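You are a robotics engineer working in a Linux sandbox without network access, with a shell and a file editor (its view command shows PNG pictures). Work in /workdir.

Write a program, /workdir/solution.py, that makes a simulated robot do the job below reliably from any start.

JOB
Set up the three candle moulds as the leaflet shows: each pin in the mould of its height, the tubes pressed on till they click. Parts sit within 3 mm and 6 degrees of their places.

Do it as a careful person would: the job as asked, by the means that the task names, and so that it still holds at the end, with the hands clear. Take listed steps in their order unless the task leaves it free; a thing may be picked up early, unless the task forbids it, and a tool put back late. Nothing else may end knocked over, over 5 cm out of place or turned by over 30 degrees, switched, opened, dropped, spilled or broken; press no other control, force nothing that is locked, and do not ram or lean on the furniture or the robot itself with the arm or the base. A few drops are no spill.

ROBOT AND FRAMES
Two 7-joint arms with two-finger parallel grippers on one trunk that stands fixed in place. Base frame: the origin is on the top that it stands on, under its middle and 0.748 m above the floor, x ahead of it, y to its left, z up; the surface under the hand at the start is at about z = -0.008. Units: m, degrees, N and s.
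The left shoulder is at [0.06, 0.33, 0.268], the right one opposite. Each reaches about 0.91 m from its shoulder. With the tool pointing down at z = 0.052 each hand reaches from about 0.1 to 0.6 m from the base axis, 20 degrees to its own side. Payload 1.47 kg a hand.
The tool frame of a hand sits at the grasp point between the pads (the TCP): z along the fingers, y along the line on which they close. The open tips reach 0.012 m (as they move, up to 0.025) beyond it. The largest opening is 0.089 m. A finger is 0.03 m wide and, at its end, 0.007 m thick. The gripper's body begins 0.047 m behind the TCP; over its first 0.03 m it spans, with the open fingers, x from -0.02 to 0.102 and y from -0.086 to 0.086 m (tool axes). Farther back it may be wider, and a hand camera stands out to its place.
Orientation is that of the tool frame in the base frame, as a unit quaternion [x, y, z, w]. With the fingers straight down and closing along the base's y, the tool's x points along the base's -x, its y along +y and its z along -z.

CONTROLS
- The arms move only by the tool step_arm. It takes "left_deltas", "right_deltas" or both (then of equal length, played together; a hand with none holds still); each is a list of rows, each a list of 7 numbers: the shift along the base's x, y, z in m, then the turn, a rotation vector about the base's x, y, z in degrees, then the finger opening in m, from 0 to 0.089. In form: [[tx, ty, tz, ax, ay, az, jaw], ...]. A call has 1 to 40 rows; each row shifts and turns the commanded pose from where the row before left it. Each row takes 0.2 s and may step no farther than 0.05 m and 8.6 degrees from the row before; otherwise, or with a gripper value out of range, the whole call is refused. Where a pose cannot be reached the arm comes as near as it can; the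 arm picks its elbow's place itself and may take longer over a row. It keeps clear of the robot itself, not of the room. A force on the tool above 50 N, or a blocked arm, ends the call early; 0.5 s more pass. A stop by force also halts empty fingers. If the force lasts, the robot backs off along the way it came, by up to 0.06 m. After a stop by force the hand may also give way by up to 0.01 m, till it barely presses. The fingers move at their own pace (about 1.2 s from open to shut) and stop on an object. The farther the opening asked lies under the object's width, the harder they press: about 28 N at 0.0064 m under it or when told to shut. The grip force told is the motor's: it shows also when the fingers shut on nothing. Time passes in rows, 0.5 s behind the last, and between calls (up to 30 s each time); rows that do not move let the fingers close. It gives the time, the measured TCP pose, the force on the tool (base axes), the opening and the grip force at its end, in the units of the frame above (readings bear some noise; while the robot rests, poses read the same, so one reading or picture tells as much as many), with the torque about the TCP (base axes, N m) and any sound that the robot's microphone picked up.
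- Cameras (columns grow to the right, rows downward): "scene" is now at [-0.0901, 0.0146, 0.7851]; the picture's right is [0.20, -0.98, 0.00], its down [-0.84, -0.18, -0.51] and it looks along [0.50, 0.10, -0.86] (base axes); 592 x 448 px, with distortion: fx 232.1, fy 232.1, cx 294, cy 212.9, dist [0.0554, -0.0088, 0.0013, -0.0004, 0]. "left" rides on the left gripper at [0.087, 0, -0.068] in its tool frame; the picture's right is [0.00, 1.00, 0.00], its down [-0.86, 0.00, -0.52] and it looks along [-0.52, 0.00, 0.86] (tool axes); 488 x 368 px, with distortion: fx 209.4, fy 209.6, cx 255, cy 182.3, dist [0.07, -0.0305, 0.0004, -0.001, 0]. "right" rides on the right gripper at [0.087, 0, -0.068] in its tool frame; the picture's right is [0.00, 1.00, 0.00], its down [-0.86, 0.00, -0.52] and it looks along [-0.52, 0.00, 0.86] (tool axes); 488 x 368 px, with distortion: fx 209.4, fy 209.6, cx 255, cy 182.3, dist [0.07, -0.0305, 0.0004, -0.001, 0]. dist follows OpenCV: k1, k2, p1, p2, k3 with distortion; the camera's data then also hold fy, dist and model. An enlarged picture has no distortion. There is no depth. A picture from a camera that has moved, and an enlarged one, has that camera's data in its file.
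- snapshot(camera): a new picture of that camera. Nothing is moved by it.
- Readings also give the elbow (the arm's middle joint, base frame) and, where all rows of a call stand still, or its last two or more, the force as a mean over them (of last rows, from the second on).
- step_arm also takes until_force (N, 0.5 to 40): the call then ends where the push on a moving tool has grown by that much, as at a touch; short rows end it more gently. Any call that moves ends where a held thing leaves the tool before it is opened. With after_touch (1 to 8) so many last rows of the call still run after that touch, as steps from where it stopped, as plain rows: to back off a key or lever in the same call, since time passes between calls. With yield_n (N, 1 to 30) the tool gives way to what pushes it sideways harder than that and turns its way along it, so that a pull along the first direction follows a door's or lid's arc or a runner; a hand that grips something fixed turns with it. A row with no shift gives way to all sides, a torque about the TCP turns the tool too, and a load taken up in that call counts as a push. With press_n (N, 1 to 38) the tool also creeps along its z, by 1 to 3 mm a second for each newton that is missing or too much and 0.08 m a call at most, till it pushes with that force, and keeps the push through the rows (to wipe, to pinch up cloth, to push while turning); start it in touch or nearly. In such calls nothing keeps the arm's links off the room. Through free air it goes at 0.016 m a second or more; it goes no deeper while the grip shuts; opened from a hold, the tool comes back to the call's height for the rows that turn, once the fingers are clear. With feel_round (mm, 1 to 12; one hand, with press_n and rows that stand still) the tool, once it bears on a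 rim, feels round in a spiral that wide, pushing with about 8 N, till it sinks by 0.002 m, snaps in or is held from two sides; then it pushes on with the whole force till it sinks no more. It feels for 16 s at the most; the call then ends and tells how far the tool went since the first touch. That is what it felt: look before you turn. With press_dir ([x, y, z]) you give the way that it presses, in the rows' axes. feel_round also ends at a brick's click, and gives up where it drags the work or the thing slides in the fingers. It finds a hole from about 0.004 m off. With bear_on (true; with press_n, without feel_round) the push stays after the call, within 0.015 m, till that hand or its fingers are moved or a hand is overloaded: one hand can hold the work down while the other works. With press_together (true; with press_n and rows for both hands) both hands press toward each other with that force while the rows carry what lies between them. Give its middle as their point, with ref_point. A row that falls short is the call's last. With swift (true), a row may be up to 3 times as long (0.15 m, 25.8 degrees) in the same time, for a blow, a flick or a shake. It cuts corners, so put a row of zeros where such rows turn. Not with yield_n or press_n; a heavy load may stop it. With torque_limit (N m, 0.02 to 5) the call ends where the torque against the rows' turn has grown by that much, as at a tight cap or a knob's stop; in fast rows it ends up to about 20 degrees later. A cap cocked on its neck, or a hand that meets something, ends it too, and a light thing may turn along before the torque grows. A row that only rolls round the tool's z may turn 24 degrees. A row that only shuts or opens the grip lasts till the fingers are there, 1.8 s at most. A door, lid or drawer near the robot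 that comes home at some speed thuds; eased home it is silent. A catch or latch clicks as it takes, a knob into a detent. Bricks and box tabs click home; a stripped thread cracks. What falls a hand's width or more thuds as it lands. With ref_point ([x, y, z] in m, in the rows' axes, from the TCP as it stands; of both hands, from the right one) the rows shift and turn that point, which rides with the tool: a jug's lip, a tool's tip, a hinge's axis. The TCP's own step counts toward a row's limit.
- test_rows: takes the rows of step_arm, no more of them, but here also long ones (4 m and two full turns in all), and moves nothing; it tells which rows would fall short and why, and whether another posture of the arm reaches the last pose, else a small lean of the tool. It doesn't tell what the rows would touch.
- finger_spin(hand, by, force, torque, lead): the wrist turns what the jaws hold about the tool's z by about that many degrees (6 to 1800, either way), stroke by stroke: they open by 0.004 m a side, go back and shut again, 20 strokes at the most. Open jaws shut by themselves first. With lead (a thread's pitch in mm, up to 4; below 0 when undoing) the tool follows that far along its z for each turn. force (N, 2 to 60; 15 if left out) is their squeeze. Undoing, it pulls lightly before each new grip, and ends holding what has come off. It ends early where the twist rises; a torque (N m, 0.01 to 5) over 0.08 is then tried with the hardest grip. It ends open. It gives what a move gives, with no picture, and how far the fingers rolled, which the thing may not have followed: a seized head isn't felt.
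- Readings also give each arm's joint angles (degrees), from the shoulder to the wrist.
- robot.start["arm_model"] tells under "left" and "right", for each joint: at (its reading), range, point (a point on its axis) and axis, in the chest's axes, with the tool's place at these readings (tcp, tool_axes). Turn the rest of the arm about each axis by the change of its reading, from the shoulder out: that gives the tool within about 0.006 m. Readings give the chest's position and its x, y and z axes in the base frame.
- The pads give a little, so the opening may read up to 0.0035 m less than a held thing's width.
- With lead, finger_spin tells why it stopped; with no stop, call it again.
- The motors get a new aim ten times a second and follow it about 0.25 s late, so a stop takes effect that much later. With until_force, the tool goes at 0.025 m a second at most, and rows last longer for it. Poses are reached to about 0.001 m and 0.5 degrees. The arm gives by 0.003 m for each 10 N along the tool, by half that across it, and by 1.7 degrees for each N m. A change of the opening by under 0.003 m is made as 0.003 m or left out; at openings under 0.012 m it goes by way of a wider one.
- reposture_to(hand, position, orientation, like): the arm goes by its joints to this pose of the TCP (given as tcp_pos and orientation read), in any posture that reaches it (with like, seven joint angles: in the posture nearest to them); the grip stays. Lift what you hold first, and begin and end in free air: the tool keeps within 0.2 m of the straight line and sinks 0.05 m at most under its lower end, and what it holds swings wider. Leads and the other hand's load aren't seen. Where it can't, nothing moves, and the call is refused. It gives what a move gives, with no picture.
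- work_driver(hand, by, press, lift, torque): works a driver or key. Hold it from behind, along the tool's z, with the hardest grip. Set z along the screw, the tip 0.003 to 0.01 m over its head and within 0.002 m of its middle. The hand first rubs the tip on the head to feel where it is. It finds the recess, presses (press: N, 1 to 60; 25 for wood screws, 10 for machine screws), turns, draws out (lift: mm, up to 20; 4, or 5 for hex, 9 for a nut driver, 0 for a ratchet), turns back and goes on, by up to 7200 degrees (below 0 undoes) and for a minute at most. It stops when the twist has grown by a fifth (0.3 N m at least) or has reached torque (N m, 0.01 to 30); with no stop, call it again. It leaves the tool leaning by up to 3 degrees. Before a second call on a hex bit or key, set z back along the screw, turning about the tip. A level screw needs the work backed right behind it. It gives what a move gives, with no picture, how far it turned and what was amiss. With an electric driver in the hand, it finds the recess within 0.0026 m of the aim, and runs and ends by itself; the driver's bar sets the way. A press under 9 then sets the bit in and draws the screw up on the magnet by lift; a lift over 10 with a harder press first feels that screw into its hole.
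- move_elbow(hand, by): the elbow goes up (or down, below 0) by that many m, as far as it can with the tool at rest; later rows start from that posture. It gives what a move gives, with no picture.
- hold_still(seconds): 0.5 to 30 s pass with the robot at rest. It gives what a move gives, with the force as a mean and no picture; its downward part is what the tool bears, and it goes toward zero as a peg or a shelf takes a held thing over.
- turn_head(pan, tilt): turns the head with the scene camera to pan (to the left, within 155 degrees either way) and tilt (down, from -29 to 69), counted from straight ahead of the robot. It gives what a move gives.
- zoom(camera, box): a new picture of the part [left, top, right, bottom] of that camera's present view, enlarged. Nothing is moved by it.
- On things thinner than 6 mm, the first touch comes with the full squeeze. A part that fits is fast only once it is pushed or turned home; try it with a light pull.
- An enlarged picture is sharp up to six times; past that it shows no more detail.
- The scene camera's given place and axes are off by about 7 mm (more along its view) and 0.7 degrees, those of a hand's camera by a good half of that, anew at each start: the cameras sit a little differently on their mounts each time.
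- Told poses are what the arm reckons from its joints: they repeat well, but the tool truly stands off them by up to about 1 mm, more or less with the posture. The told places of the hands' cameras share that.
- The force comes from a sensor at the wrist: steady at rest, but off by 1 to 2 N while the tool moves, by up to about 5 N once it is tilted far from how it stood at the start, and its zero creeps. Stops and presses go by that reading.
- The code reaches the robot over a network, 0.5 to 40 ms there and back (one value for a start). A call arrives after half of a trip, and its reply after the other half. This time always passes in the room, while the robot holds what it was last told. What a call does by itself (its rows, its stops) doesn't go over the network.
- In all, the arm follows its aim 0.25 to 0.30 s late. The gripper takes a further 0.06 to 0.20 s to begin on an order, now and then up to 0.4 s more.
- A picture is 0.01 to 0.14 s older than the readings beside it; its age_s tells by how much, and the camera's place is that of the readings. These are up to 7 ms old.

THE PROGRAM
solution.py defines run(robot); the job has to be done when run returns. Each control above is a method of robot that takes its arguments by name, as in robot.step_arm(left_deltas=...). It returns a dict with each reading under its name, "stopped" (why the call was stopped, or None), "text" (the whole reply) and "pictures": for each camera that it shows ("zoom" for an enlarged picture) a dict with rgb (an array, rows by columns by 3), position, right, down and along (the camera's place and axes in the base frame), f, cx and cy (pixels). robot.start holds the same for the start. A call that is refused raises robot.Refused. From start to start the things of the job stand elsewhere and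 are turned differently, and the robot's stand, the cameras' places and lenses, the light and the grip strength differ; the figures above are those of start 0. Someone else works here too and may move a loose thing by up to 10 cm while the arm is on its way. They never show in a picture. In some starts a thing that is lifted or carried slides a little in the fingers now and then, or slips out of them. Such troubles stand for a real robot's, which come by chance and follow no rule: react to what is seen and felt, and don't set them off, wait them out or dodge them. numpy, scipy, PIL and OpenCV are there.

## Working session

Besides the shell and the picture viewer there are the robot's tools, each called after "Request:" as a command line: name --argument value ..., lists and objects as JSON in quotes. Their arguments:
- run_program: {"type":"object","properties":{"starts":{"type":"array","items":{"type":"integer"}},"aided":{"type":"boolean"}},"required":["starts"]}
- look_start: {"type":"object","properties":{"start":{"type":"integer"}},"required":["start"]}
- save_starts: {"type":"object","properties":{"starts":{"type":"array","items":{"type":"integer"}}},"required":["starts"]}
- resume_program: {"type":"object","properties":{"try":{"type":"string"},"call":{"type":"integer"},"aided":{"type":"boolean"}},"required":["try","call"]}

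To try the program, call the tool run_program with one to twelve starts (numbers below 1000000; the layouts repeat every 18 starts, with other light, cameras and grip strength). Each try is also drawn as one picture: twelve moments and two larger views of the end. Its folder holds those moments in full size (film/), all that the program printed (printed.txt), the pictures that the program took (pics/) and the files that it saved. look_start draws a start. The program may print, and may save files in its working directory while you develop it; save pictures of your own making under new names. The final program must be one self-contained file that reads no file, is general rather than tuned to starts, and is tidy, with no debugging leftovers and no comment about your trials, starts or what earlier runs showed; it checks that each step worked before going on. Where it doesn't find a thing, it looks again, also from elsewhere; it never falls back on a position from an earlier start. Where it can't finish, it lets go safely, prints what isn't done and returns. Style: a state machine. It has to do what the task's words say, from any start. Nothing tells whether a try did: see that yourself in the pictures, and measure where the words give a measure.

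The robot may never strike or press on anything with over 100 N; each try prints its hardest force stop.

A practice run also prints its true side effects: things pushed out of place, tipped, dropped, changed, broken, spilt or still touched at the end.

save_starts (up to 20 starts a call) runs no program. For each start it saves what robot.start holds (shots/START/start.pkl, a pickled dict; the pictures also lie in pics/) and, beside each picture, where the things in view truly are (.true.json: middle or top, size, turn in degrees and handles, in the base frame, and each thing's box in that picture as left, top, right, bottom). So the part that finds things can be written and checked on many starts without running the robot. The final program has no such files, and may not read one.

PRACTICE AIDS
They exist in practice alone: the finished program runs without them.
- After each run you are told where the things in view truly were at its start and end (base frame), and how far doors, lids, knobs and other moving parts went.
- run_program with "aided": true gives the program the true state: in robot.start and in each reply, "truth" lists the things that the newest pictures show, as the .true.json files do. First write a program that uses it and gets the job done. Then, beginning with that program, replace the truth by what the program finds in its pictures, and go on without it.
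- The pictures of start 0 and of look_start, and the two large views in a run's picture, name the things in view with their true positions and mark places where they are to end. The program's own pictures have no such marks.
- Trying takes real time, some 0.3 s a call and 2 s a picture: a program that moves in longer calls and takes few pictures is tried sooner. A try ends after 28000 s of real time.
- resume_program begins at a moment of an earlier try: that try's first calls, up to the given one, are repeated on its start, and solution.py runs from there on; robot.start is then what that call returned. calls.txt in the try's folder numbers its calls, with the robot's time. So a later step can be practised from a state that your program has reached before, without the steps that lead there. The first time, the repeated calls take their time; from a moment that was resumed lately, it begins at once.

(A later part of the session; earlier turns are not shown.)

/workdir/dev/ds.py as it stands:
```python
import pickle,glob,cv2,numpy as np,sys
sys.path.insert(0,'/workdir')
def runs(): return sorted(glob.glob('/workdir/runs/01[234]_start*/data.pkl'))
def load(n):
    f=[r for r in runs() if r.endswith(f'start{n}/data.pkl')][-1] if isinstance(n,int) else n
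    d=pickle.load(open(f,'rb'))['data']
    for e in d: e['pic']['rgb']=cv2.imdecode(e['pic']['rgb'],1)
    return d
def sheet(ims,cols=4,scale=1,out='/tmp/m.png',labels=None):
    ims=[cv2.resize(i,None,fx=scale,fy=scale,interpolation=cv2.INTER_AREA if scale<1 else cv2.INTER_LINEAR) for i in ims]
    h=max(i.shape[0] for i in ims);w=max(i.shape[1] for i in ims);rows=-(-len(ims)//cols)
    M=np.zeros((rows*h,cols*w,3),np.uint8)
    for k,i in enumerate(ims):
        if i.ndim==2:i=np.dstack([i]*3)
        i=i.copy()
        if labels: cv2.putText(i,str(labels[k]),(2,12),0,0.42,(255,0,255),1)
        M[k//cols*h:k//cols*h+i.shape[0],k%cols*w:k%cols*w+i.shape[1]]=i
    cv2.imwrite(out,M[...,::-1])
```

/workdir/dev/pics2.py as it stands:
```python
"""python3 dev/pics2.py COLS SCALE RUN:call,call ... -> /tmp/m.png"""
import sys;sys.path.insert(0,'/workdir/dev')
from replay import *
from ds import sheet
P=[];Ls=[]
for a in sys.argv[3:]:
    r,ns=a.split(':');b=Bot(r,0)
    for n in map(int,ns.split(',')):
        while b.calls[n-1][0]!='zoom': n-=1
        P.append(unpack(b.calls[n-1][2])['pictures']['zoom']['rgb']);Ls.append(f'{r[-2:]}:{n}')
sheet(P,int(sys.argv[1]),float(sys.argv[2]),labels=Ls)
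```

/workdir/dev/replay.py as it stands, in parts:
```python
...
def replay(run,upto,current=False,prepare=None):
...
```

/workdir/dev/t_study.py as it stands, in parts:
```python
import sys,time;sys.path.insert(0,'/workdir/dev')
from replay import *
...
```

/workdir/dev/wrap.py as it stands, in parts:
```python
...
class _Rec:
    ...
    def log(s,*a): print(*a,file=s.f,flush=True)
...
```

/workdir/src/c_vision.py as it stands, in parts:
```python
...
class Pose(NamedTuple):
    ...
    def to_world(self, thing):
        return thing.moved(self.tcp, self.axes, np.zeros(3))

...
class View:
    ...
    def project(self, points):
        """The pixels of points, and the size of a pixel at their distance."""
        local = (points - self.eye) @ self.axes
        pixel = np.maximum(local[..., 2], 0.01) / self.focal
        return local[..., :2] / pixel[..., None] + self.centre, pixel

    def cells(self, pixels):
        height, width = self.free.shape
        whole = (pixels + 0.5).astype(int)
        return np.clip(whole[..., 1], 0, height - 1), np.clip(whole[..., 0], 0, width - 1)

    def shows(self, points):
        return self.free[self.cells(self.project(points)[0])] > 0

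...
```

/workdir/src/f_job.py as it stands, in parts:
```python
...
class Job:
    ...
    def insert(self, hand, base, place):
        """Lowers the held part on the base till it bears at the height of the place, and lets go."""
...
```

Request:
run_program --starts '[79,80,81,82]' --aided true

```text
start 79: the program ran to its end; ended at 1165 s after 597 calls; force stops 1, the hardest at 50 N; side effects: cm cap0 on the floor; picture: runs/028_start79/film.png
truly, at the start (base frame, m): mould plate middle [0.244, 0.061, -0.001], turned 5.0 degrees; small mould plug middle [0.415, 0.316, 0.006], turned -90.0 degrees; small centring cap middle [0.279, -0.346, 0.002], turned -93.0 degrees; medium mould plug middle [0.415, 0.239, 0.006], turned -90.0 degrees; medium centring cap middle [0.284, -0.267, 0.002], turned -93.0 degrees; large mould plug middle [0.416, 0.392, 0.006], turned -90.0 degrees; large centring cap middle [0.288, -0.188, 0.002], turned -93.0 degrees; small mould tube middle [0.393, -0.363, 0.012], turned -115.0 degrees; medium mould tube middle [0.381, -0.194, 0.027], turned -93.0 degrees; large mould tube middle [0.39, -0.29, 0.018], turned 91.0 degrees; leaflet middle [0.621, 0.085, 0.124], turned -99.0 degrees; tube tray middle [0.33, -0.27, -0.003], turned -93.0 degrees; yellow t-shirt middle [0.568, -0.387, 0.025], its own corners (two of the hem, then the upper outer ends) [[0.469, -0.41, -0.005], [0.56, -0.421, -0.007], [0.63, -0.465, -0.005], [0.543, -0.289, -0.008]], the middle of its top edge [0.666, -0.355, 0.002], 23% lying open
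truly, at the end (base frame, m): mould plate middle [0.244, 0.061, -0.001], turned 5.0 degrees; small mould plug middle [0.154, 0.053, 0.012], turned 46.0 degrees; small centring cap middle [0.407, -0.534, -0.742], turned 73.0 degrees; medium mould plug middle [0.244, 0.061, 0.012], turned -90.0 degrees; medium wick pin middle [0.272, 0.149, -0.007], turned -77.0 degrees; medium centring cap middle [0.284, -0.267, 0.002], turned -93.0 degrees; large mould plug middle [0.334, 0.068, 0.012], turned -152.0 degrees; long wick pin middle [0.31, 0.315, 0.043], turned -90.0 degrees; large centring cap middle [0.288, -0.188, 0.002], turned -93.0 degrees; small mould tube middle [0.154, 0.053, 0.033], turned -75.0 degrees; medium mould tube middle [0.381, -0.194, 0.027], turned -93.0 degrees; large mould tube middle [0.39, -0.29, 0.018], turned 18.0 degrees; iron middle [0.186, 0.818, 0.212], turned -95.0 degrees; plug tray middle [0.371, 0.316, 0.001], turned -90.0 degrees; creased cotton square middle [0.537, 0.785, 0.132], its own corners [[0.373, 0.949, 0.133], [0.344, 0.685, 0.132], [0.686, 0.637, 0.135], [0.714, 0.901, 0.132]], 100% lying open; tube tray middle [0.33, -0.27, -0.003], turned -93.0 degrees
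[62] Setback in PICK: the medium plug is not where it was.
[119] Setback in MOUNT: the large plug slipped out of the left hand.
[174] Setback in MOUNT: the medium plug slipped out of the left hand.
[252] Setback in MOUNT: the medium pin slipped out of the left hand.
[272] Setback in PICK: the large pin is not where it was.
[286] Setback in PICK: the large pin is not where it was.
[300] Setback in PICK: the large pin is not where it was.
[314] Setback in PICK: the large pin is not where it was.
[328] Setback in PICK: the large pin is not where it was.
[342] Setback in PICK: the large pin is not where it was.
[357] Setback in PICK: the fingers did not get round the medium pin.
[371] Setback in PICK: the fingers did not get round the medium pin.
[385] Setback in PICK: the fingers did not get round the medium pin.
[394] Setback in PICK: the medium pin is not where it was.
[423] Setback in PICK: the medium pin slipped out of the left hand.
[500] Setback in MOUNT: the small cap slipped out of the right hand.
[567] Setback in PICK: the right arm fell short.
[568] Setback in PICK: the right arm fell short.
[569] Setback in PICK: the right arm fell short.
[570] Setback in PICK: the right arm fell short.
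[571] Setback in PICK: the right arm fell short.
[588] Not done: medium pin, large pin, medium tube, large tube, small cap, medium cap, large cap.

start 80: the program ran to its end; ended at 1017 s after 558 calls; force stops 0; side effects: none; picture: runs/028_start80/film.png
truly, at the start (base frame, m): mould plate middle [0.219, 0.102, -0.001], turned 163.0 degrees; small mould plug middle [0.36, 0.375, 0.005], turned -95.0 degrees; small centring cap middle [0.29, -0.275, 0.002], turned -80.0 degrees; medium mould plug middle [0.353, 0.298, 0.005], turned -95.0 degrees; medium centring cap middle [0.275, -0.194, 0.002], turned -80.0 degrees; large mould plug middle [0.367, 0.452, 0.005], turned -95.0 degrees; long wick pin middle [0.255, 0.384, 0.042], turned -95.0 degrees; large centring cap middle [0.26, -0.113, 0.002], turned -80.0 degrees; small mould tube middle [0.353, -0.256, 0.012], turned 77.0 degrees; medium mould tube middle [0.353, -0.096, 0.027], turned -80.0 degrees; large mould tube middle [0.406, -0.334, 0.014], turned -52.0 degrees; yellow t-shirt middle [0.573, -0.284, 0.025], its own corners (two of the hem, then the upper outer ends) [[0.476, -0.314, -0.006], [0.567, -0.319, -0.008], [0.64, -0.358, -0.005], [0.541, -0.188, -0.008]], the middle of its top edge [0.668, -0.246, 0.001], 23% lying open; leaflet middle [0.6, 0.134, 0.123], turned -92.0 degrees; tube tray middle [0.321, -0.186, -0.003], turned -80.0 degrees
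truly, at the end (base frame, m): mould plate middle [0.219, 0.102, -0.001], turned 162.0 degrees; small mould plug middle [0.307, 0.074, 0.011], turned -106.0 degrees; small centring cap middle [0.307, 0.075, 0.056], turned -18.0 degrees; medium mould plug middle [0.219, 0.103, 0.011], turned -91.0 degrees; medium centring cap middle [0.219, 0.103, 0.071], turned -17.0 degrees; large mould plug middle [0.132, 0.129, 0.011], turned -61.0 degrees; long wick pin middle [0.188, 0.046, -0.007], turned -117.0 degrees; large centring cap middle [0.26, -0.113, 0.002], turned -80.0 degrees; small mould tube middle [0.307, 0.074, 0.032], turned -83.0 degrees; medium mould tube middle [0.219, 0.103, 0.04], turned -80.0 degrees; large mould tube middle [0.406, -0.334, 0.014], turned -52.0 degrees; plug tray middle [0.315, 0.38, 0.001], turned -95.0 degrees; iron middle [0.112, 0.892, 0.209], turned -91.0 degrees; creased cotton square middle [0.465, 0.883, 0.131], its own corners [[0.29, 1.036, 0.133], [0.279, 0.77, 0.131], [0.623, 0.745, 0.134], [0.634, 1.011, 0.132]], 100% lying open
[69] Setback in MOUNT: the small plug slipped out of the left hand.
[143] Setback in VERIFY: the left hand has no clear way to [0.3 0.  0.3].
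[280] Setback in MOUNT: the large pin slipped out of the left hand.
[322] Setback in PICK: the fingers did not get round the large pin.
[349] Setback in PICK: the fingers did not get round the large pin.
[370] Setback in PICK: the fingers did not get round the large pin.
[382] Setback in PICK: the fingers did not get round the large pin.
[393] Setback in PICK: the fingers did not get round the large pin.
[553] Not done: large pin, large tube, large cap.

start 81: the program ran to its end; ended at 1045 s after 596 calls; force stops 1, the hardest at 50 N; side effects: none; picture: runs/028_start81/film.png
truly, at the start (base frame, m): mould plate middle [0.272, 0.046, 0.003], turned -9.0 degrees; small mould plug middle [0.388, 0.369, 0.009], turned -103.0 degrees; small centring cap middle [0.274, -0.283, 0.006], turned -91.0 degrees; medium mould plug middle [0.37, 0.294, 0.009], turned -103.0 degrees; medium wick pin middle [0.302, 0.46, 0.039], turned -103.0 degrees; medium centring cap middle [0.276, -0.199, 0.006], turned -91.0 degrees; large mould plug middle [0.405, 0.444, 0.009], turned -103.0 degrees; long wick pin middle [0.284, 0.392, 0.047], turned -103.0 degrees; large centring cap middle [0.278, -0.114, 0.006], turned -91.0 degrees; small mould tube middle [0.466, -0.298, 0.012], turned 58.0 degrees; medium mould tube middle [0.367, -0.116, 0.031], turned -91.0 degrees; large mould tube middle [0.358, -0.221, 0.022], turned 0.0 degrees; yellow t-shirt middle [0.578, -0.3, 0.029], its own corners (two of the hem, then the upper outer ends) [[0.48, -0.329, -0.002], [0.572, -0.335, -0.004], [0.644, -0.374, -0.001], [0.546, -0.204, -0.004]], the middle of its top edge [0.673, -0.263, 0.006], 23% lying open; leaflet middle [0.608, 0.206, 0.128],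 turned -95.0 degrees; tube tray middle [0.321, -0.2, 0.001], turned -91.0 degrees
truly, at the end (base frame, m): mould plate middle [0.272, 0.047, 0.003], turned -9.0 degrees; small mould plug middle [0.182, 0.06, 0.015], turned -123.0 degrees; small centring cap middle [0.183, 0.06, 0.06], turned 171.0 degrees; medium mould plug middle [0.273, 0.047, 0.015], turned -120.0 degrees; medium centring cap middle [0.273, 0.047, 0.075], turned -8.0 degrees; large mould plug middle [0.363, 0.032, 0.015], turned -121.0 degrees; long wick pin middle [0.363, 0.032, 0.059], turned -103.0 degrees; large centring cap middle [0.363, 0.033, 0.09], turned -7.0 degrees; small mould tube middle [0.182, 0.06, 0.037], turned -146.0 degrees; medium mould tube middle [0.273, 0.047, 0.044], turned -77.0 degrees; large mould tube middle [0.363, 0.032, 0.052], turned -108.0 degrees; plug tray middle [0.343, 0.379, 0.005], turned -103.0 degrees; iron middle [0.123, 0.879, 0.21], turned -92.0 degrees; creased cotton square middle [0.476, 0.868, 0.135], its own corners [[0.303, 1.022, 0.137], [0.29, 0.756, 0.135], [0.634, 0.728, 0.138], [0.646, 0.995, 0.136]], 100% lying open
[179] Setback in PICK: the medium pin is not where it was.
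[193] Setback in PICK: the large pin is not where it was.
[259] Setback in MOUNT: the medium tube slipped out of the right hand.
[420] Setback in MOUNT: the small cap slipped out of the right hand.
[443] Setback in MOUNT: the medium cap slipped out of the right hand.
[491] Setback in PICK: the medium cap is not where it was.
[589] All three moulds are set up.

start 82: the program ran to its end; ended at 1245 s after 687 calls; force stops 1, the hardest at 50 N; side effects: none; picture: runs/028_start82/film.png
truly, at the start (base frame, m): mould plate middle [0.243, 0.164, -0.001], turned -149.0 degrees; small mould plug middle [0.324, 0.448, 0.005], turned -92.0 degrees; small centring cap middle [0.253, -0.248, 0.002], turned -88.0 degrees; medium mould plug middle [0.321, 0.366, 0.005], turned -92.0 degrees; medium centring cap middle [0.25, -0.162, 0.002], turned -88.0 degrees; large mould plug middle [0.326, 0.53, 0.005], turned -92.0 degrees; long wick pin middle [0.215, 0.453, 0.045], turned -92.0 degrees; large centring cap middle [0.246, -0.075, 0.002], turned -88.0 degrees; small mould tube middle [0.385, -0.244, 0.012], turned 89.0 degrees; medium mould tube middle [0.345, -0.071, 0.029], turned -88.0 degrees; large mould tube middle [0.366, -0.156, 0.019], turned -42.0 degrees; yellow t-shirt middle [0.551, -0.241, 0.024], its own corners (two of the hem, then the upper outer ends) [[0.456, -0.276, -0.007], [0.548, -0.276, -0.008], [0.622, -0.31, -0.006], [0.513, -0.147, -0.009]], the middle of its top edge [0.644, -0.197, 0.001], 23% lying open; tube tray middle [0.299, -0.16, -0.004], turned -88.0 degrees; leaflet middle [0.547, 0.258, 0.123], turned -90.0 degrees
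truly, at the end (base frame, m): mould plate middle [0.243, 0.164, -0.001], turned -149.0 degrees; small mould plug middle [0.326, 0.215, 0.012], turned -101.0 degrees; small centring cap middle [0.325, 0.215, 0.06], turned 31.0 degrees; medium mould plug middle [0.243, 0.164, 0.012], turned -91.0 degrees; medium centring cap middle [0.244, 0.164, 0.076], turned -150.0 degrees; large mould plug middle [0.159, 0.113, 0.012], turned -76.0 degrees; long wick pin middle [0.16, 0.113, 0.059], turned -16.0 degrees; large centring cap middle [0.16, 0.113, 0.091], turned 31.0 degrees; small mould tube middle [0.326, 0.215, 0.035], turned 117.0 degrees; medium mould tube middle [0.243, 0.164, 0.042], turned -87.0 degrees; large mould tube middle [0.159, 0.113, 0.05], turned -104.0 degrees; plug tray middle [0.276, 0.45, 0.001], turned -92.0 degrees; creased cotton square middle [0.369, 0.918, 0.131], its own corners [[0.185, 1.059, 0.132], [0.191, 0.793, 0.13], [0.536, 0.789, 0.134], [0.53, 1.056, 0.131]], 100% lying open
[129] Setback in MOUNT: the large plug slipped out of the left hand.
[190] Setback in MOUNT: the small pin slipped out of the left hand.
[212] Setback in MOUNT: the medium pin slipped out of the left hand.
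[245] Setback in MOUNT: the large pin slipped out of the left hand.
[347] Setback in PICK: the small pin slipped out of the left hand.
[622] Setback in MOUNT: the large cap slipped out of the right hand.
[676] All three moulds are set up.
```

```bash
cd /workdir; grep -h END runs/028*/log.txt; grep "passed its limit" runs/028*/log.txt | cut -c1-190; dev/L 028_start79 252 287 150; echo; dev/L 028_start79 350 372 150
```

```text
END plug0[0 0]z0t0 plug1[0 0]z0t0 plug2[ 0 -1]z0t0 pin0[ 0 -1]z0t2 pin1[36 85]z-17t90 pin2[ -2 247]z-13t3 tube0[0 0]z0t0 tube1[ 114 -266]z-13t0 tube2[  24 -362]z-13t90 cap0[ 201 -607]z-798t0y68 cap1[  11 -330]z-69t0y82 cap2[ -68 -252]z-83t0y82
END plug0[-1 -1]z0t0 plug1[ 0 -1]z0t0 plug2[0 1]z0t0 pin0[0 0]z0t0 pin1[ 0 -1]z0t0 pin2[-79  63]z-18t90 tube0[-1 -1]z0t180 tube1[ 0 -1]z0t0 tube2[-404  357]z-17t90 cap0[-1 -2]z-0t0y0 cap1[ 0 -1]z-0t0y1 cap2[-196  192]z-84t0y-62
END plug0[ 0 -1]z0t0 plug1[1 0]z0t0 plug2[ 1 -1]z0t0 pin0[ 0 -1]z0t0 pin1[1 0]z0t0 pin2[ 1 -1]z0t0 tube0[ 0 -1]z0t180 tube1[1 0]z0t0 tube2[ 1 -1]z0t0 cap0[ 1 -1]z1t0y0 cap1[1 0]z-0t0y1 cap2[1 0]z-0t0y2
END plug0[ 0 -1]z0t0 plug1[0 0]z0t0 plug2[1 0]z0t0 pin0[0 0]z0t0 pin1[0 0]z0t180 pin2[0 1]z0t0 tube0[ 0 -1]z0t180 tube1[0 0]z0t0 tube2[1 0]z0t180 cap0[ 0 -1]z-0t0y0 cap1[-1  1]z0t0y-1 cap2[0 1]z0t0y0
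runs/028_start79/log.txt:  #423 887.1 l step [295.8 154.4  19.3] yaw 13  F [-0.4, 0.7, 2.0]  w 0.0/22 row 1 (left hand): the force on the tool passed its limit at 50 N (the rea 
runs/028_start81/log.txt:  #78 156.9 l step [182.8  59.4  37.1] yaw 43  F [0.8, 1.3, 1.3]  w 26.4/16 row 8 (left hand): the force on the tool passed its limit at 50 N (the rea 
runs/028_start82/log.txt:  #78 165.1 l step [326. 215.  33.] yaw 97  F [1.0, -0.6, 0.0]  w 27.7/15 row 4 (left hand): the force on the tool passed its limit at 50 N (the rea 
 #252 459.7 l repo [312.3 159.9 139.3] yaw 45 [32 -26 2 157 1 48 78] F [0.0 -0.2 0.3] w 0.0/23 
PRINT Setback in MOUNT: the medium pin slipped out of the left hand.
== LET_GO ('pin' 1) t 459.7 cpu 75
== FIND ('pin' 1) t 459.7 cpu 75
 #253 461.7 l step [312.3 159.9 139.3] yaw 45 F [0.0 -0.1 0.3] w 88.8/0 
 #254 463.2 l repo [353.9 248.6 322.1] yaw 66 [12 -32 -4 131 10 84 73] F [-0.1 -0.1 0.6] w 88.8/0 
 #256 465.6 l repo [392.8 103.4 321.8] yaw -34 [32 -4 3 105 0 92 0] F [0.0 -0.2 0.1] w 88.8/0 
 #258 467.9 l repo [242.7 90. 321.9] yaw -134 [56 -33 5 131 -9 84 -74] F [0.0 0.1 0.0] w 88.8/0 
 sight small stand [311. 316.3 2.9] tilt 0.0 sc 0.51 moved [-0.6 0.3 0.1]
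 cand medium pin [110.3 49.3 3. ] tilt 90.5 sc 0.54 err [-161.7 -100.7 10. ] ttilt 90 new
 cand medium pin [379.6 74.2 -2.8] tilt 89.8 sc 0.53 err [107.6 -75.8 4.2] ttilt 90 new
 cand medium pin [381. 73.9 2.4] tilt 90.0 sc 0.51 err [109. -76.1 9.4] ttilt 90 new
 cand medium pin [271.2 150.3 -8.2] tilt 90.5 sc 0.49 err [-0.8 0.3 -1.2] ttilt 90 new
 cand medium pin [271.4 148.1 -6.6] tilt 92.4 sc 0.39 err [-0.6 -1.9 0.4] ttilt 90 new
 #260 497.8 l repo [269.5 540.3 300.5] yaw 90 [-45 -36 0 137 0 79 45] F [0.1 -0.1 0.0] w 88.8/0 
 #261 501.4 r repo [110. 49.1 154.5] yaw 30 [82 -11 0 142 0 49 53] F [-0.1 -0.1 -0.1] w 88.8/0 
 #262 502.5 r step [110.2 49.6 80.7] yaw 30 F [0.1 0.3 0.4] w 88.8/0 
 #264 504.4 r step [110.6 48.9 230.3] yaw 30 F [0.1 0.1 0.2] w 88.8/0 
 #265 507.1 r repo [109.9 49.5 230.2] yaw 130 [82 -17 0 134 0 63 -48] F [0.0 0.2 0.1] w 88.8/0 
 #266 508.6 r step [110.8 49.4 80.4] yaw 130 F [-0.1 -0.3 0.3] w 88.8/0 
 study medium pin [105.9 52.5 2.9] tilt 90.2 sc 0.53
== PICK ('pin' 2) t 508.6 cpu 103
 grasp cost 1.04 spare 20
 #268 511.5 r step [111.1 48.8 230.2] yaw 130 F [0.2 0.2 0.0] w 88.8/0 
 #269 514.6 r repo [269.7 -540.3 299.9] yaw -90 [-45 -36 0 137 0 79 45] F [0.1 0.3 0.3] w 88.8/0 
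 #270 516.4 l repo [310.9 315.8 202.3] yaw 65 [3 -45 0 158 0 67 68] F [-0.1 0.1 0.2] w 88.8/0 
 #271 518.2 l step [311.1 315.9 202.5] yaw 65 F [-0.1 0.1 0.2] w 59.7/0 
 sight small stand NOT SEEN moved 
PRINT Setback in PICK: the large pin is not where it was.
== LET_GO ('pin' 2) t 518.2 cpu 104
== FIND ('pin' 2) t 518.2 cpu 104
 #273 519.6 l step [311.1 315.9 202.4] yaw 65 F [-0.1 0.2 0.2] w 88.8/0 
 #274 521.0 l repo [299.3 412.3 322.1] yaw 97 [-23 -42 -5 137 8 89 70] F [-0.1 0.1 0.9] w 88.8/0 
 #276 523.2 l repo [407. 306.4 322.2] yaw -3 [3 -15 1 115 0 92 0] F [0.0 0.0 0.1] w 88.8/0 
 #278 525.5 l repo [284.6 219.6 321.6] yaw -103 [30 -42 5 137 -8 89 -70] F [-0.1 0.0 -0.1] w 88.8/0 
 pin small pin [310.7 316.2 26.7] tilt 2.9 sc 0.31 err [157.7 263.2 -14.3] ttilt 0
 pin large pin [309.9 315.8 41.4] tilt 3.1 sc 0.35 err [-0.1 0.8 -1.6] ttilt 3
 cand large pin [309.9 315.8 41.4] tilt 3.1 sc 0.35 err [-0.1 0.8 -1.6] ttilt 3 new
 #280 556.9 l repo [309.5 315.6 163.2] yaw -73 [4 -42 -1 163 0 59 -70] F [0.0 -0.2 0.1] w 88.8/0 
 #282 559.7 l repo [310. 316. 163.7] yaw 27 [2 -42 1 163 1 59 29] F [-0.2 -0.2 0.1] w 88.8/0 
 pin medium pin [310.5 315.6 34. ] tilt 3.2 sc 0.24 err [38.5 165.6 41. ] ttilt 90
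 pin large pin [310.2 315.3 41.4] tilt 3.1 sc 0.58 err [0.2 0.3 -1.6] ttilt 3
== PICK ('pin' 2) t 559.7 cpu 136
 grasp cost 1.08 spare 20
 #284 562.7 l repo [312.3 316.1 203.2] yaw 65 [2 -44 1 158 1 67 68] F [-0.1 -0.2 0.1] w 88.8/0 
 #285 564.1 l step [312.4 316.4 203.2] yaw 65 F [0.0 -0.5 0.1] w 59.7/0 
 sight small stand NOT SEEN moved 
PRINT Setback in PICK: the large pin is not where it was.
== LET_GO ('pin' 2) t 564.1 cpu 136
== FIND ('pin' 2) t 564.1 cpu 136
 #287 565.5 l step [312.4 316.4 203.1] yaw 65 F [0.0 -0.3 0.0] w 88.8/0 

 #350 760.1 r step [102.3 86. 69.4] yaw 95 F [-0.1 -0.1 0.1] w 60.1/0 
 sight medium pin [106.2 49.5 2.9] tilt 90.1 sc 0.38 moved [0.8 -2. 0. ]
 sight medium pin [106. 50.4 3.9] tilt 87.5 sc 0.42 moved [-0.2 0.9 1. ]
 grasp cost 9.12 spare 20
 #352 762.7 r step [102.3 86. 69.8] yaw 95 F [0.4 -0.2 0.7] w 24.1/0 
 #353 766.9 r step? [104.2 84.8 26.7] yaw 94 F [-0.1 0.2 0.8] w 24.1/0 TOUCH 
 #354 767.7 r step [104.2 84.8 26.8] yaw 94 F [0.1 -0.1 0.8] w 24.1/0 
 #355 769.0 r step [104.2 84.8 26.7] yaw 94 F [0.1 -0.1 0.4] w 0.0/23 
 #356 770.2 r step [103.9 84.8 26.8] yaw 94 F [0.0 -0.3 0.3] w 24.1/0 
 #357 771.2 r step [103.7 85.2 87. ] yaw 94 F [0.2 0.2 0.3] w 24.1/0 
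PRINT Setback in PICK: the fingers did not get round the medium pin.
== LET_GO ('pin' 1) t 771.2 cpu 268
== PICK ('pin' 1) t 771.2 cpu 268
 grasp cost 12.12 spare 20
 #358 772.6 r step [103.6 84.8 161.5] yaw 94 F [0.2 0.0 0.2] w 24.1/0 
 #359 774.9 r repo [103.4 84.9 161.2] yaw 14 [77 -5 7 134 1 51 70] F [0.0 0.0 0.5] w 24.1/0 
 #360 775.6 r step [103.8 84.7 137.4] yaw 13 F [-0.2 -0.1 0.4] w 24.1/0 
 #361 777.0 r step [103.8 84.4 137. ] yaw 13 F [0.2 -0.2 0.6] w 60.1/0 
 sight medium pin [110.1 50.4 3.7] tilt 87.6 sc 0.39 moved [4.2 0.1 -0.2]
 grasp cost 10.19 spare 20
 #363 778.6 r step [103.8 84.8 171.5] yaw 13 F [0.0 0.0 0.2] w 60.1/0 
 #364 780.9 r repo [107.5 85. 170.7] yaw 94 [78 -6 6 133 1 52 -11] F [0.2 -0.2 0.4] w 60.1/0 
 #365 782.3 r step [107.7 84.6 71.2] yaw 94 F [0.0 -0.2 0.7] w 60.1/0 
 sight medium pin [108.6 51.7 3.4] tilt 87.7 sc 0.29 moved [-1.6 1.3 -0.3]
 sight medium pin [106.2 52.6 5. ] tilt 86.9 sc 0.35 moved [-2.4 0.9 1.6]
 grasp cost 9.97 spare 20
 #367 784.8 r step [107.9 84.4 71.2] yaw 94 F [0.0 -0.1 0.3] w 24.1/0 
 #368 788.8 r step? [104. 87.5 27.2] yaw 93 F [0.4 0.0 0.8] w 24.1/0 
 #369 789.9 r step [104.3 88.1 27.3] yaw 93 F [0.5 -0.3 0.4] w 0.0/23 
 #370 791.3 r step [104.3 88.1 27.3] yaw 93 F [0.3 -0.3 0.4] w 24.1/0 
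 #371 792.4 r step [104.2 86.4 88.5] yaw 93 F [0.1 -0.3 0.2] w 24.1/0 
PRINT Setback in PICK: the fingers did not get round the medium pin.
== LET_GO ('pin' 1) t 792.4 cpu 270
== PICK ('pin' 1) t 792.4 cpu 270
 grasp cost 12.97 spare 20
 #372 793.9 r step [103.9 87. 163.5] yaw 93 F [0.4 -0.3 0.0] w 24.1/0 
```

```bash
cd /workdir && dev/L 028_start81 72 84 130;  dev/L 028_start82 73 84 130; dev/L 028_start81 176 180 130; dev/L 028_start81 190 193 130; python3 dev/pics2.py 3 1 028_start79:272,286,263 028_start81:179,193 028_start80:317
```

```text
 #72 145.1 l step? [183. 59.4 54.8] yaw 45 F [0.3 -0.4 -0.3] w 26.7/17 
 load small plug [182.7 59.4 28.6] tilt 0.3 sc 0.70 err [-0.3 -0.6 -0.4] ttilt 1 in tool [-0.7 -0.3 36.7] [0.7 -0.2]
 sight small ring [182.4 59.9 8.3] tilt 0.0 sc 0.77 moved [-0.1 0.1 0. ]
 #74 147.4 l step? [182.6 58.8 44.5] yaw 45 F [0.7 -1.1 -1.5] w 26.7/17 TOUCH 
 #75 150.0 l step [182.4 59.8 42.3] yaw 45 F [0.5 -0.3 0.2] w 26.7/17 
 #76 152.5 l step [182.7 59.3 40.3] yaw 45 F [1.3 -1.8 2.6] w 26.0/15 
 #77 155.0 l step [183. 58.6 38.1] yaw 45 F [0.4 -1.0 5.7] w 26.0/15 
 #78 156.9 l step [182.8 59.4 37.1] yaw 43 F [0.8 1.3 1.3] w 26.4/16 row 8 (left hand): the force on the tool passed its limit at 
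 #79 159.5 l step [182.4 58.9 37. ] yaw 42 F [-2.7 1.8 10.1] w 26.4/17 
 #80 162.0 l step [182. 58.7 36.8] yaw 42 F [-2.8 0.7 10.0] w 26.4/16 
 #81 164.5 l step [180.9 58.8 37.1] yaw 42 F [-2.8 5.0 17.5] w 26.0/16 
 #82 165.2 l step [180.8 58.8 37.2] yaw 42 F [1.1 2.6 2.5] w 26.0/16 
 release -4.8 high
 #83 166.3 l step [181.1 57.9 36.9] yaw 42 F [0.3 -0.3 0.1] w 41.5/0 
 #84 167.7 l step [180.8 57.4 82.3] yaw 42 F [0.3 -0.5 0.0] w 41.5/0 
== VERIFY ('plug' 0) t 167.7 cpu 34
 #73 153.7 l step? [325.5 215.6 41.5] yaw 90 F [0.1 -0.3 -0.1] w 28.1/15 TOUCH 
 #74 156.2 l step [326.2 215.2 39.1] yaw 89 F [1.5 -2.7 -0.5] w 27.7/15 
 #75 158.8 l step [326.2 214.9 36.6] yaw 89 F [-0.1 0.6 2.8] w 28.1/16 
 #76 161.3 l step [326.1 214.7 33.9] yaw 89 F [-0.2 1.0 3.8] w 27.1/15 
 #77 163.8 l step [326.7 214.6 33.1] yaw 89 F [0.7 1.1 8.5] w 27.7/15 
 #78 165.1 l step [326. 215. 33.] yaw 97 F [1.0 -0.6 0.0] w 27.7/15 row 4 (left hand): the force on the tool passed its limit at 5
 #79 167.6 l step [327.6 214.5 33. ] yaw 96 F [0.0 3.5 7.2] w 27.7/14 
 #80 170.1 l step [327.5 214.5 32.9] yaw 96 F [-6.6 -0.8 18.2] w 27.7/14 
 #81 170.9 l step [327.4 214.5 33. ] yaw 96 F [0.8 0.9 0.0] w 27.7/15 
 release -6.4 high
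 #82 172.0 l step [327.3 214.6 32.9] yaw 97 F [0.0 0.2 -0.2] w 43.9/0 
 #83 173.3 l step [328. 214.3 78.2] yaw 97 F [0.1 0.1 -0.5] w 43.9/0 
== VERIFY ('plug' 0) t 173.3 cpu 34
 #84 174.3 l step [328. 214.2 78.1] yaw 97 F [0.1 0.1 -0.4] w 50.2/0 
 pin small pin [182.2 60.1 44.9] tilt 0.0 sc 0.78 err [0.2 0.1 -0.1] ttilt 0
== PICK ('pin' 1) t 325.5 cpu 48
 grasp cost 0.84 spare 20
 #177 329.3 l repo [301.1 461. 191.4] yaw 95 [-29 -38 0 156 0 62 66] F [-0.2 -0.4 -0.2] w 49.9/0 
 #178 330.4 l step [301.1 460.9 191.3] yaw 95 F [-0.1 -0.5 -0.2] w 60.1/0 
 sight small stand NOT SEEN moved 
PRINT Setback in PICK: the medium pin is not where it was.
== LET_GO ('pin' 1) t 330.4 cpu 48
== FIND ('pin' 1) t 330.4 cpu 48
 #180 331.8 l step [301.1 460.9 191.3] yaw 95 F [-0.1 -0.3 -0.1] w 88.7/0 
 pin small pin [301.9 460.1 30.2] tilt 0.5 sc 0.15
 pin medium pin [301.9 460.1 37.6] tilt 0.4 sc 0.59 err [-0.1 0.1 -1.4] ttilt 0
== PICK ('pin' 2) t 368.7 cpu 77
 grasp cost 1.02 spare 20
 #191 371.7 l repo [286.4 392.6 206.4] yaw 95 [-16 -50 1 160 0 70 79] F [0.2 -0.2 -0.2] w 88.7/0 
 #192 373.0 l step [286.4 392.8 206.7] yaw 95 F [0.3 0.1 -0.1] w 60.1/0 
 sight small stand NOT SEEN moved 
PRINT Setback in PICK: the large pin is not where it was.
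== LET_GO ('pin' 2) t 373.0 cpu 77
== FIND ('pin' 2) t 373.0 cpu 77
```

View /tmp/m.png

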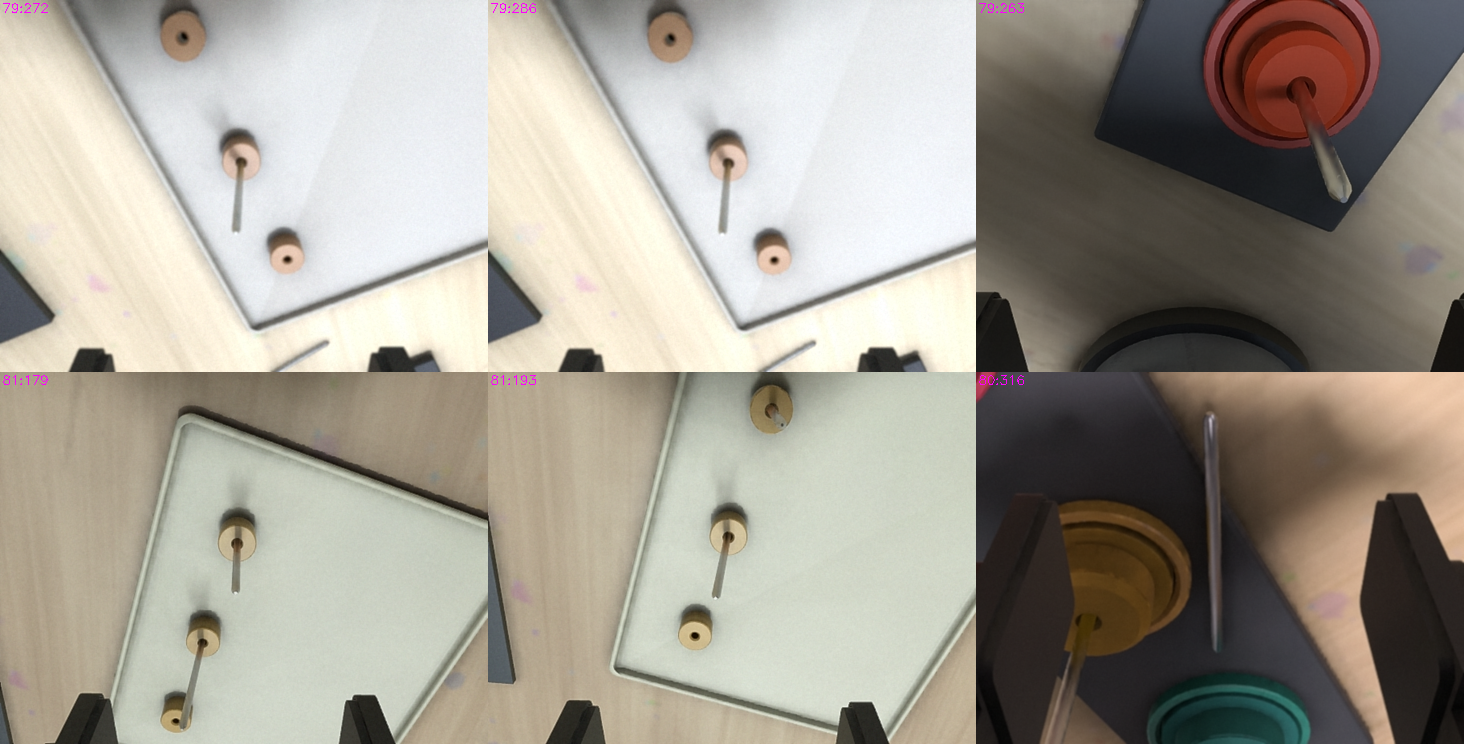

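```bash
cd /workdir && cat > dev/t_stand.py <<'E'
"""colour of stands (paint points) and of their surroundings in all recorded sightings"""
import sys;sys.path.insert(0,'/workdir/dev')
from replay import *
OUT=[]
def prep(G):
    old=G['Bench'].sight
    def sight(b,t,views,*a,**k):
        r=old(b,t,views,*a,**k)
        if t.kind=='stand':
            s=r or t
            for v in views:
                P=s.to_world(s.shape.paint);Q=s.to_world(G['circle'](.022,0,8));W=s.to_world(G['circle'](.011,.008,12));W=W[np.argsort(np.linalg.norm(W-v.eye,axis=1))[:4]]
                if not v.shows(P).all(): continue
                L=np.log(cv2.blur(v.rgb.astype(np.float32),(3,3))+8)
                f=lambda P:(lambda x:np.median(np.c_[x[:,0]-x[:,1],x[:,2]-x[:,1]],0))(L[v.cells(v.project(P)[0])])
                OUT.append(np.r_[f(P),f(W),f(Q),r.score if r else 0])
        return r
    G['Bench'].sight=sight;G['print']=lambda *a:0
np.set_printoptions(precision=2)
for a in sys.argv[1:]:
    run,n=a.split(':');OUT.clear();replay(run,int(n),prepare=prep);O=np.array(OUT);O=O[np.argsort(O[:,0]-.5*O[:,1])]
    print(run,len(O));print(O[[0,1,2,len(O)//2,-1]])
E
(python3 dev/t_stand.py 028_start79:272 022_start73:200 022_start62:200 > /tmp/o1 &  python3 dev/t_stand.py 028_start81:193 028_start80:230 022_start74:200 > /tmp/o2; wait); cat /tmp/o1 /tmp/o2
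```

```text
028_start79 48
[[ 0.13 -0.08  0.18 -0.17 -0.01  0.01  0.  ]
 [ 0.14 -0.1   0.14 -0.13 -0.01  0.01  0.41]
 [ 0.15 -0.11  0.12 -0.11 -0.01  0.    0.42]
 [ 0.19 -0.25  0.18 -0.18 -0.   -0.01  0.42]
 [ 0.23 -0.25  0.22 -0.23  0.02 -0.05  0.41]]
022_start73 11
[[ 0.14 -0.33  0.14 -0.33 -0.01 -0.03  0.47]
 [ 0.14 -0.33  0.15 -0.34 -0.01 -0.02  0.46]
 [ 0.14 -0.33  0.11 -0.23 -0.01 -0.03  0.69]
 [ 0.14 -0.34  0.15 -0.34 -0.01 -0.03  0.45]
 [ 0.15 -0.35  0.15 -0.34 -0.01 -0.03  0.59]]
022_start62 15
[[ 0.11 -0.22  0.12 -0.28 -0.03 -0.08  0.56]
 [ 0.11 -0.22  0.13 -0.29 -0.04 -0.08  0.36]
 [ 0.12 -0.26  0.15 -0.34 -0.03 -0.08  0.54]
 [ 0.14 -0.34  0.1  -0.25 -0.03 -0.09  0.56]
 [ 0.17 -0.37  0.11 -0.28 -0.01 -0.12  0.51]]
028_start81 13
[[ 0.08 -0.2   0.11 -0.34 -0.03 -0.07  0.  ]
 [ 0.08 -0.21  0.12 -0.33 -0.03 -0.07  0.  ]
 [ 0.11 -0.3   0.13 -0.42 -0.03 -0.08  0.48]
 [ 0.14 -0.45  0.12 -0.38 -0.03 -0.09  0.48]
 [ 0.16 -0.47  0.1  -0.34 -0.01 -0.12  0.57]]
028_start80 10
[[ 0.25 -0.24  0.22 -0.19  0.09 -0.01  0.34]
 [ 0.25 -0.24  0.23 -0.2   0.09 -0.01  0.54]
 [ 0.27 -0.28  0.28 -0.34  0.12 -0.07  0.54]
 [ 0.26 -0.3   0.27 -0.31  0.09 -0.01  0.41]
 [ 0.28 -0.34  0.24 -0.23  0.11 -0.05  0.48]]
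022_start74 12
[[ 0.12 -0.36  0.14 -0.4  -0.03 -0.08  0.5 ]
 [ 0.12 -0.37  0.11 -0.32 -0.03 -0.1   0.48]
 [ 0.12 -0.38  0.11 -0.33 -0.03 -0.1   0.62]
 [ 0.13 -0.41  0.15 -0.43 -0.03 -0.09  0.49]
 [ 0.14 -0.45  0.14 -0.41 -0.03 -0.1   0.62]]
```

```bash
cd /workdir && dev/L 028_start80 137 146 150; echo; dev/L 028_start80 312 350 150 | grep -v "repo\|grasp cost"; dev/L 028_start80 362 393 150 | grep -v "repo\|==" | grep "step?\|sight\|w 0\|grasp"
```

```text
 #137 275.2 l step [131.2 129.2 37.1] yaw 165 F [-0.1 0.0 -0.4] w 36.7/16 
 #138 277.8 l step [131.2 129.3 35.3] yaw 165 F [0.0 1.1 4.2] w 36.7/16 
 #139 280.4 l step [131.6 129.5 32.3] yaw 165 F [0.6 0.1 4.2] w 36.7/16 
 #140 283.0 l step [132.1 129.2 32. ] yaw 165 F [-0.3 -0.1 14.2] w 37.2/17 
 #141 283.8 l step [132.1 129.3 32. ] yaw 165 F [1.1 -1.6 1.3] w 37.2/16 
 release -5.3 high
 #142 284.9 l step [132. 130.2 32.1] yaw 165 F [-0.1 0.4 0.4] w 53.6/0 
 #143 286.3 l step [132. 130.2 77.6] yaw 165 F [-0.1 0.5 0.0] w 53.6/0 
== VERIFY ('plug' 2) t 286.3 cpu 49
PRINT Setback in VERIFY: the left hand has no clear way to [0.3 0. 0.3].
== LET_GO ('plug' 2) t 286.3 cpu 49
== PICK ('plug' 0) t 286.3 cpu 50
 grasp cost 1.32 spare 16
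 #144 293.3 l repo [338.3 143.5 144.3] yaw -141 [35 -21 -10 154 18 46 -126] F [-0.2 0.5 0.5] w 53.6/0 
 #145 294.2 l step [338. 143.6 144. ] yaw -141 F [-0.2 0.4 0.5] w 59.5/0 
 sight small plug [326.3 108.6 14.5] tilt 16.1 sc 0.62 err [0.3 0.6 1.5] ttilt 17 moved [-0.1 0.5 0.1]
 grasp cost 1.31 spare 16

 #313 606.7 l step [234.4 39.9 133.3] yaw 38 F [-0.2 0.5 0.4] w 59.5/0 
 sight large pin [202. 69.6 3.2] tilt 89.8 sc 0.39 err [0. -0.4 0.2] ttilt 90 moved [-1.2 0.8 -0. ]
 sight large pin [202.2 70. 3.2] tilt 90.3 sc 0.72 err [0.2 -0. 0.2] ttilt 90 moved [0.2 0.4 -0. ]
 sight large pin [202.6 69.6 3.9] tilt 90.8 sc 0.53 err [0.6 -0.4 0.9] ttilt 90 moved [0.4 -0.4 0.7]
 #317 612.2 l step [232.5 40. 68.4] yaw -44 F [-0.6 0.2 0.3] w 23.6/0 
 #318 616.5 l step? [234. 41.3 26.1] yaw -43 F [-0.5 0.4 0.6] w 23.6/0 TOUCH 
 #319 617.3 l step [234. 41.3 26.1] yaw -43 F [-0.4 0.3 0.4] w 23.6/0 
 #320 618.9 l step [233.9 41.4 26. ] yaw -43 F [-0.6 0.3 0.2] w 0.0/23 
 #321 620.1 l step [233.8 41.3 26.1] yaw -43 F [-0.4 0.3 0.2] w 24.0/0 
 #322 621.1 l step [233.6 41. 85.3] yaw -43 F [-0.3 0.4 0.2] w 24.0/0 
PRINT Setback in PICK: the fingers did not get round the large pin.
== LET_GO ('pin' 2) t 621.1 cpu 103
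== PICK ('pin' 2) t 621.1 cpu 103
 #324 625.1 l step [233.9 41. 135.3] yaw -123 F [-0.4 0.4 0.3] w 60.0/0 
 sight large pin [190.1 41.9 3.9] tilt 90.9 sc 0.58 err [2.1 -4.1 10.9] ttilt 90 moved [-12.5 -27.7 0.1]
 #326 626.7 l step [233.8 40.8 168.4] yaw -123 F [-0.4 0.4 0.0] w 60.0/0 
 #328 630.3 l step [152. 61.1 68.5] yaw 153 F [-0.4 0.3 0.2] w 60.0/0 
 sight large pin [174.9 52.9 3.9] tilt 90.6 sc 0.30 err [-13.1 6.9 10.9] ttilt 90 moved [-15.2 11. -0.1]
 #330 632.5 l step [151.8 60.7 193.7] yaw 153 F [-0.5 0.2 0.4] w 60.0/0 
 #332 639.7 l step [147.3 66.7 134.3] yaw 74 F [-0.5 0.5 0.0] w 60.0/0 
 sight large pin [186.2 52.4 3.8] tilt 90.4 sc 0.52 err [-1.8 6.4 10.8] ttilt 90 moved [11.3 -0.5 -0. ]
 #334 641.5 l step [147.4 66.8 194.4] yaw 74 F [-0.5 0.4 0.0] w 60.0/0 
 #336 649.3 l step [148.2 71.8 69.1] yaw 154 F [-0.6 0.5 0.2] w 60.0/0 
 sight large pin [178. 51.9 3.8] tilt 90.6 sc 0.40 err [-10. 5.9 10.8] ttilt 90 moved [-8.2 -0.5 -0.1]
 #338 651.5 l step [148.8 71.1 195.1] yaw 154 F [-0.4 0.3 0.3] w 60.0/0 
 #340 658.7 l step [140. 71.4 133.5] yaw 74 F [-0.5 0.7 -0.3] w 60.0/0 
 sight large pin [185.7 52.9 3.7] tilt 90.5 sc 0.53 err [-2.3 6.9 10.7] ttilt 90 moved [7.7 1. -0. ]
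 #342 660.7 l step [139.7 70.9 194.2] yaw 74 F [-0.4 0.5 0.1] w 60.0/0 
 #344 668.5 l step [147.5 71.8 68.7] yaw 154 F [-0.5 0.4 -0.3] w 60.0/0 
 sight large pin [181.2 50.4 3.7] tilt 90.2 sc 0.40 err [-6.8 4.4 10.7] ttilt 90 moved [-4.5 -2.5 -0. ]
 sight large pin [185.4 48.2 -0.9] tilt 95.3 sc 0.36 err [-2.6 2.2 6.1] ttilt 90 moved [4.2 -2.2 -4.6]
 #346 671.1 l step [147.5 71.8 68.8] yaw 154 F [-0.4 0.3 0.2] w 24.0/0 
 #347 675.1 l step? [148.1 67.5 26. ] yaw 153 F [-0.5 0.4 1.0] w 24.0/0 TOUCH 
 #348 675.9 l step [148.2 67.5 26. ] yaw 153 F [-0.6 0.4 0.7] w 24.0/0 
 #349 677.0 l step [147.4 67. 76.6] yaw 153 F [-0.4 0.2 0.1] w 24.0/0 
PRINT Setback in PICK: the fingers did not get round the large pin.
== LET_GO ('pin' 2) t 677.0 cpu 108
== PICK ('pin' 2) t 677.0 cpu 108
 #350 678.7 l step [147.6 66.5 176.1] yaw 153 F [-0.5 0.3 0.0] w 24.0/0 
 sight large pin [187.4 49.1 -1.4] tilt 94.6 sc 0.58 err [-0.6 3.1 5.6] ttilt 90 moved [2.6 1.1 -0.2]
 grasp cost 5.38 spare 20
 sight large pin [184.9 47.8 -1.6] tilt 94.5 sc 0.27 err [-3.1 1.8 5.4] ttilt 90 moved [-2.4 -1.3 -0.2]
 sight large pin [185.9 47.6 -4.2] tilt 94.2 sc 0.29 err [-2.1 1.6 2.8] ttilt 90 moved [1. -0.2 -2.7]
 grasp cost 5.44 spare 20
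 #368 722.8 l step? [147.1 63.7 25.9] yaw 157 F [-0.3 0.0 0.5] w 24.0/0 TOUCH 
 grasp cost 8.31 spare 20
 sight large pin [190.3 44.3 -4.1] tilt 93.7 sc 0.42 err [2.3 -1.7 2.9] ttilt 90 moved [4.4 -3.3 0.1]
 grasp cost 6.36 spare 20
 sight large pin [189.8 45.4 -4.3] tilt 93.7 sc 0.63 err [1.8 -0.6 2.7] ttilt 90 moved [-0.5 1.1 -0.2]
 sight large pin [188.9 45.9 -6. ] tilt 94.3 sc 0.49 err [0.9 -0.1 1. ] ttilt 90 moved [-0.9 0.5 -1.8]
 grasp cost 7.46 spare 20
 #379 740.5 l step? [226.1 26.5 18.1] yaw -27 F [-0.4 0.4 0.4] w 24.0/0 
 #380 741.7 l step [226.2 26.1 19. ] yaw -27 F [-0.5 0.3 2.8] w 0.0/22 
 grasp cost 8.79 spare 20
 sight large pin [188.8 46. -6. ] tilt 94.2 sc 0.64 err [0.8 -0. 1. ] ttilt 90 moved [-0.1 0.1 0. ]
 grasp cost 8.47 spare 20
 sight large pin [185.5 46.9 -6.3] tilt 93.7 sc 0.64 err [-2.5 0.9 0.7] ttilt 90 moved [-3.3 0.9 -0.3]
 sight large pin [188.2 45.5 -7.7] tilt 89.8 sc 0.75 err [0.2 -0.5 -0.7] ttilt 90 moved [2.7 -1.3 -1.4]
 grasp cost 8.65 spare 20
 #391 763.9 l step? [150.5 64. 26.2] yaw 153 F [-0.1 0.4 0.3] w 24.0/0 TOUCH 
 grasp cost 1.17 spare 16
```

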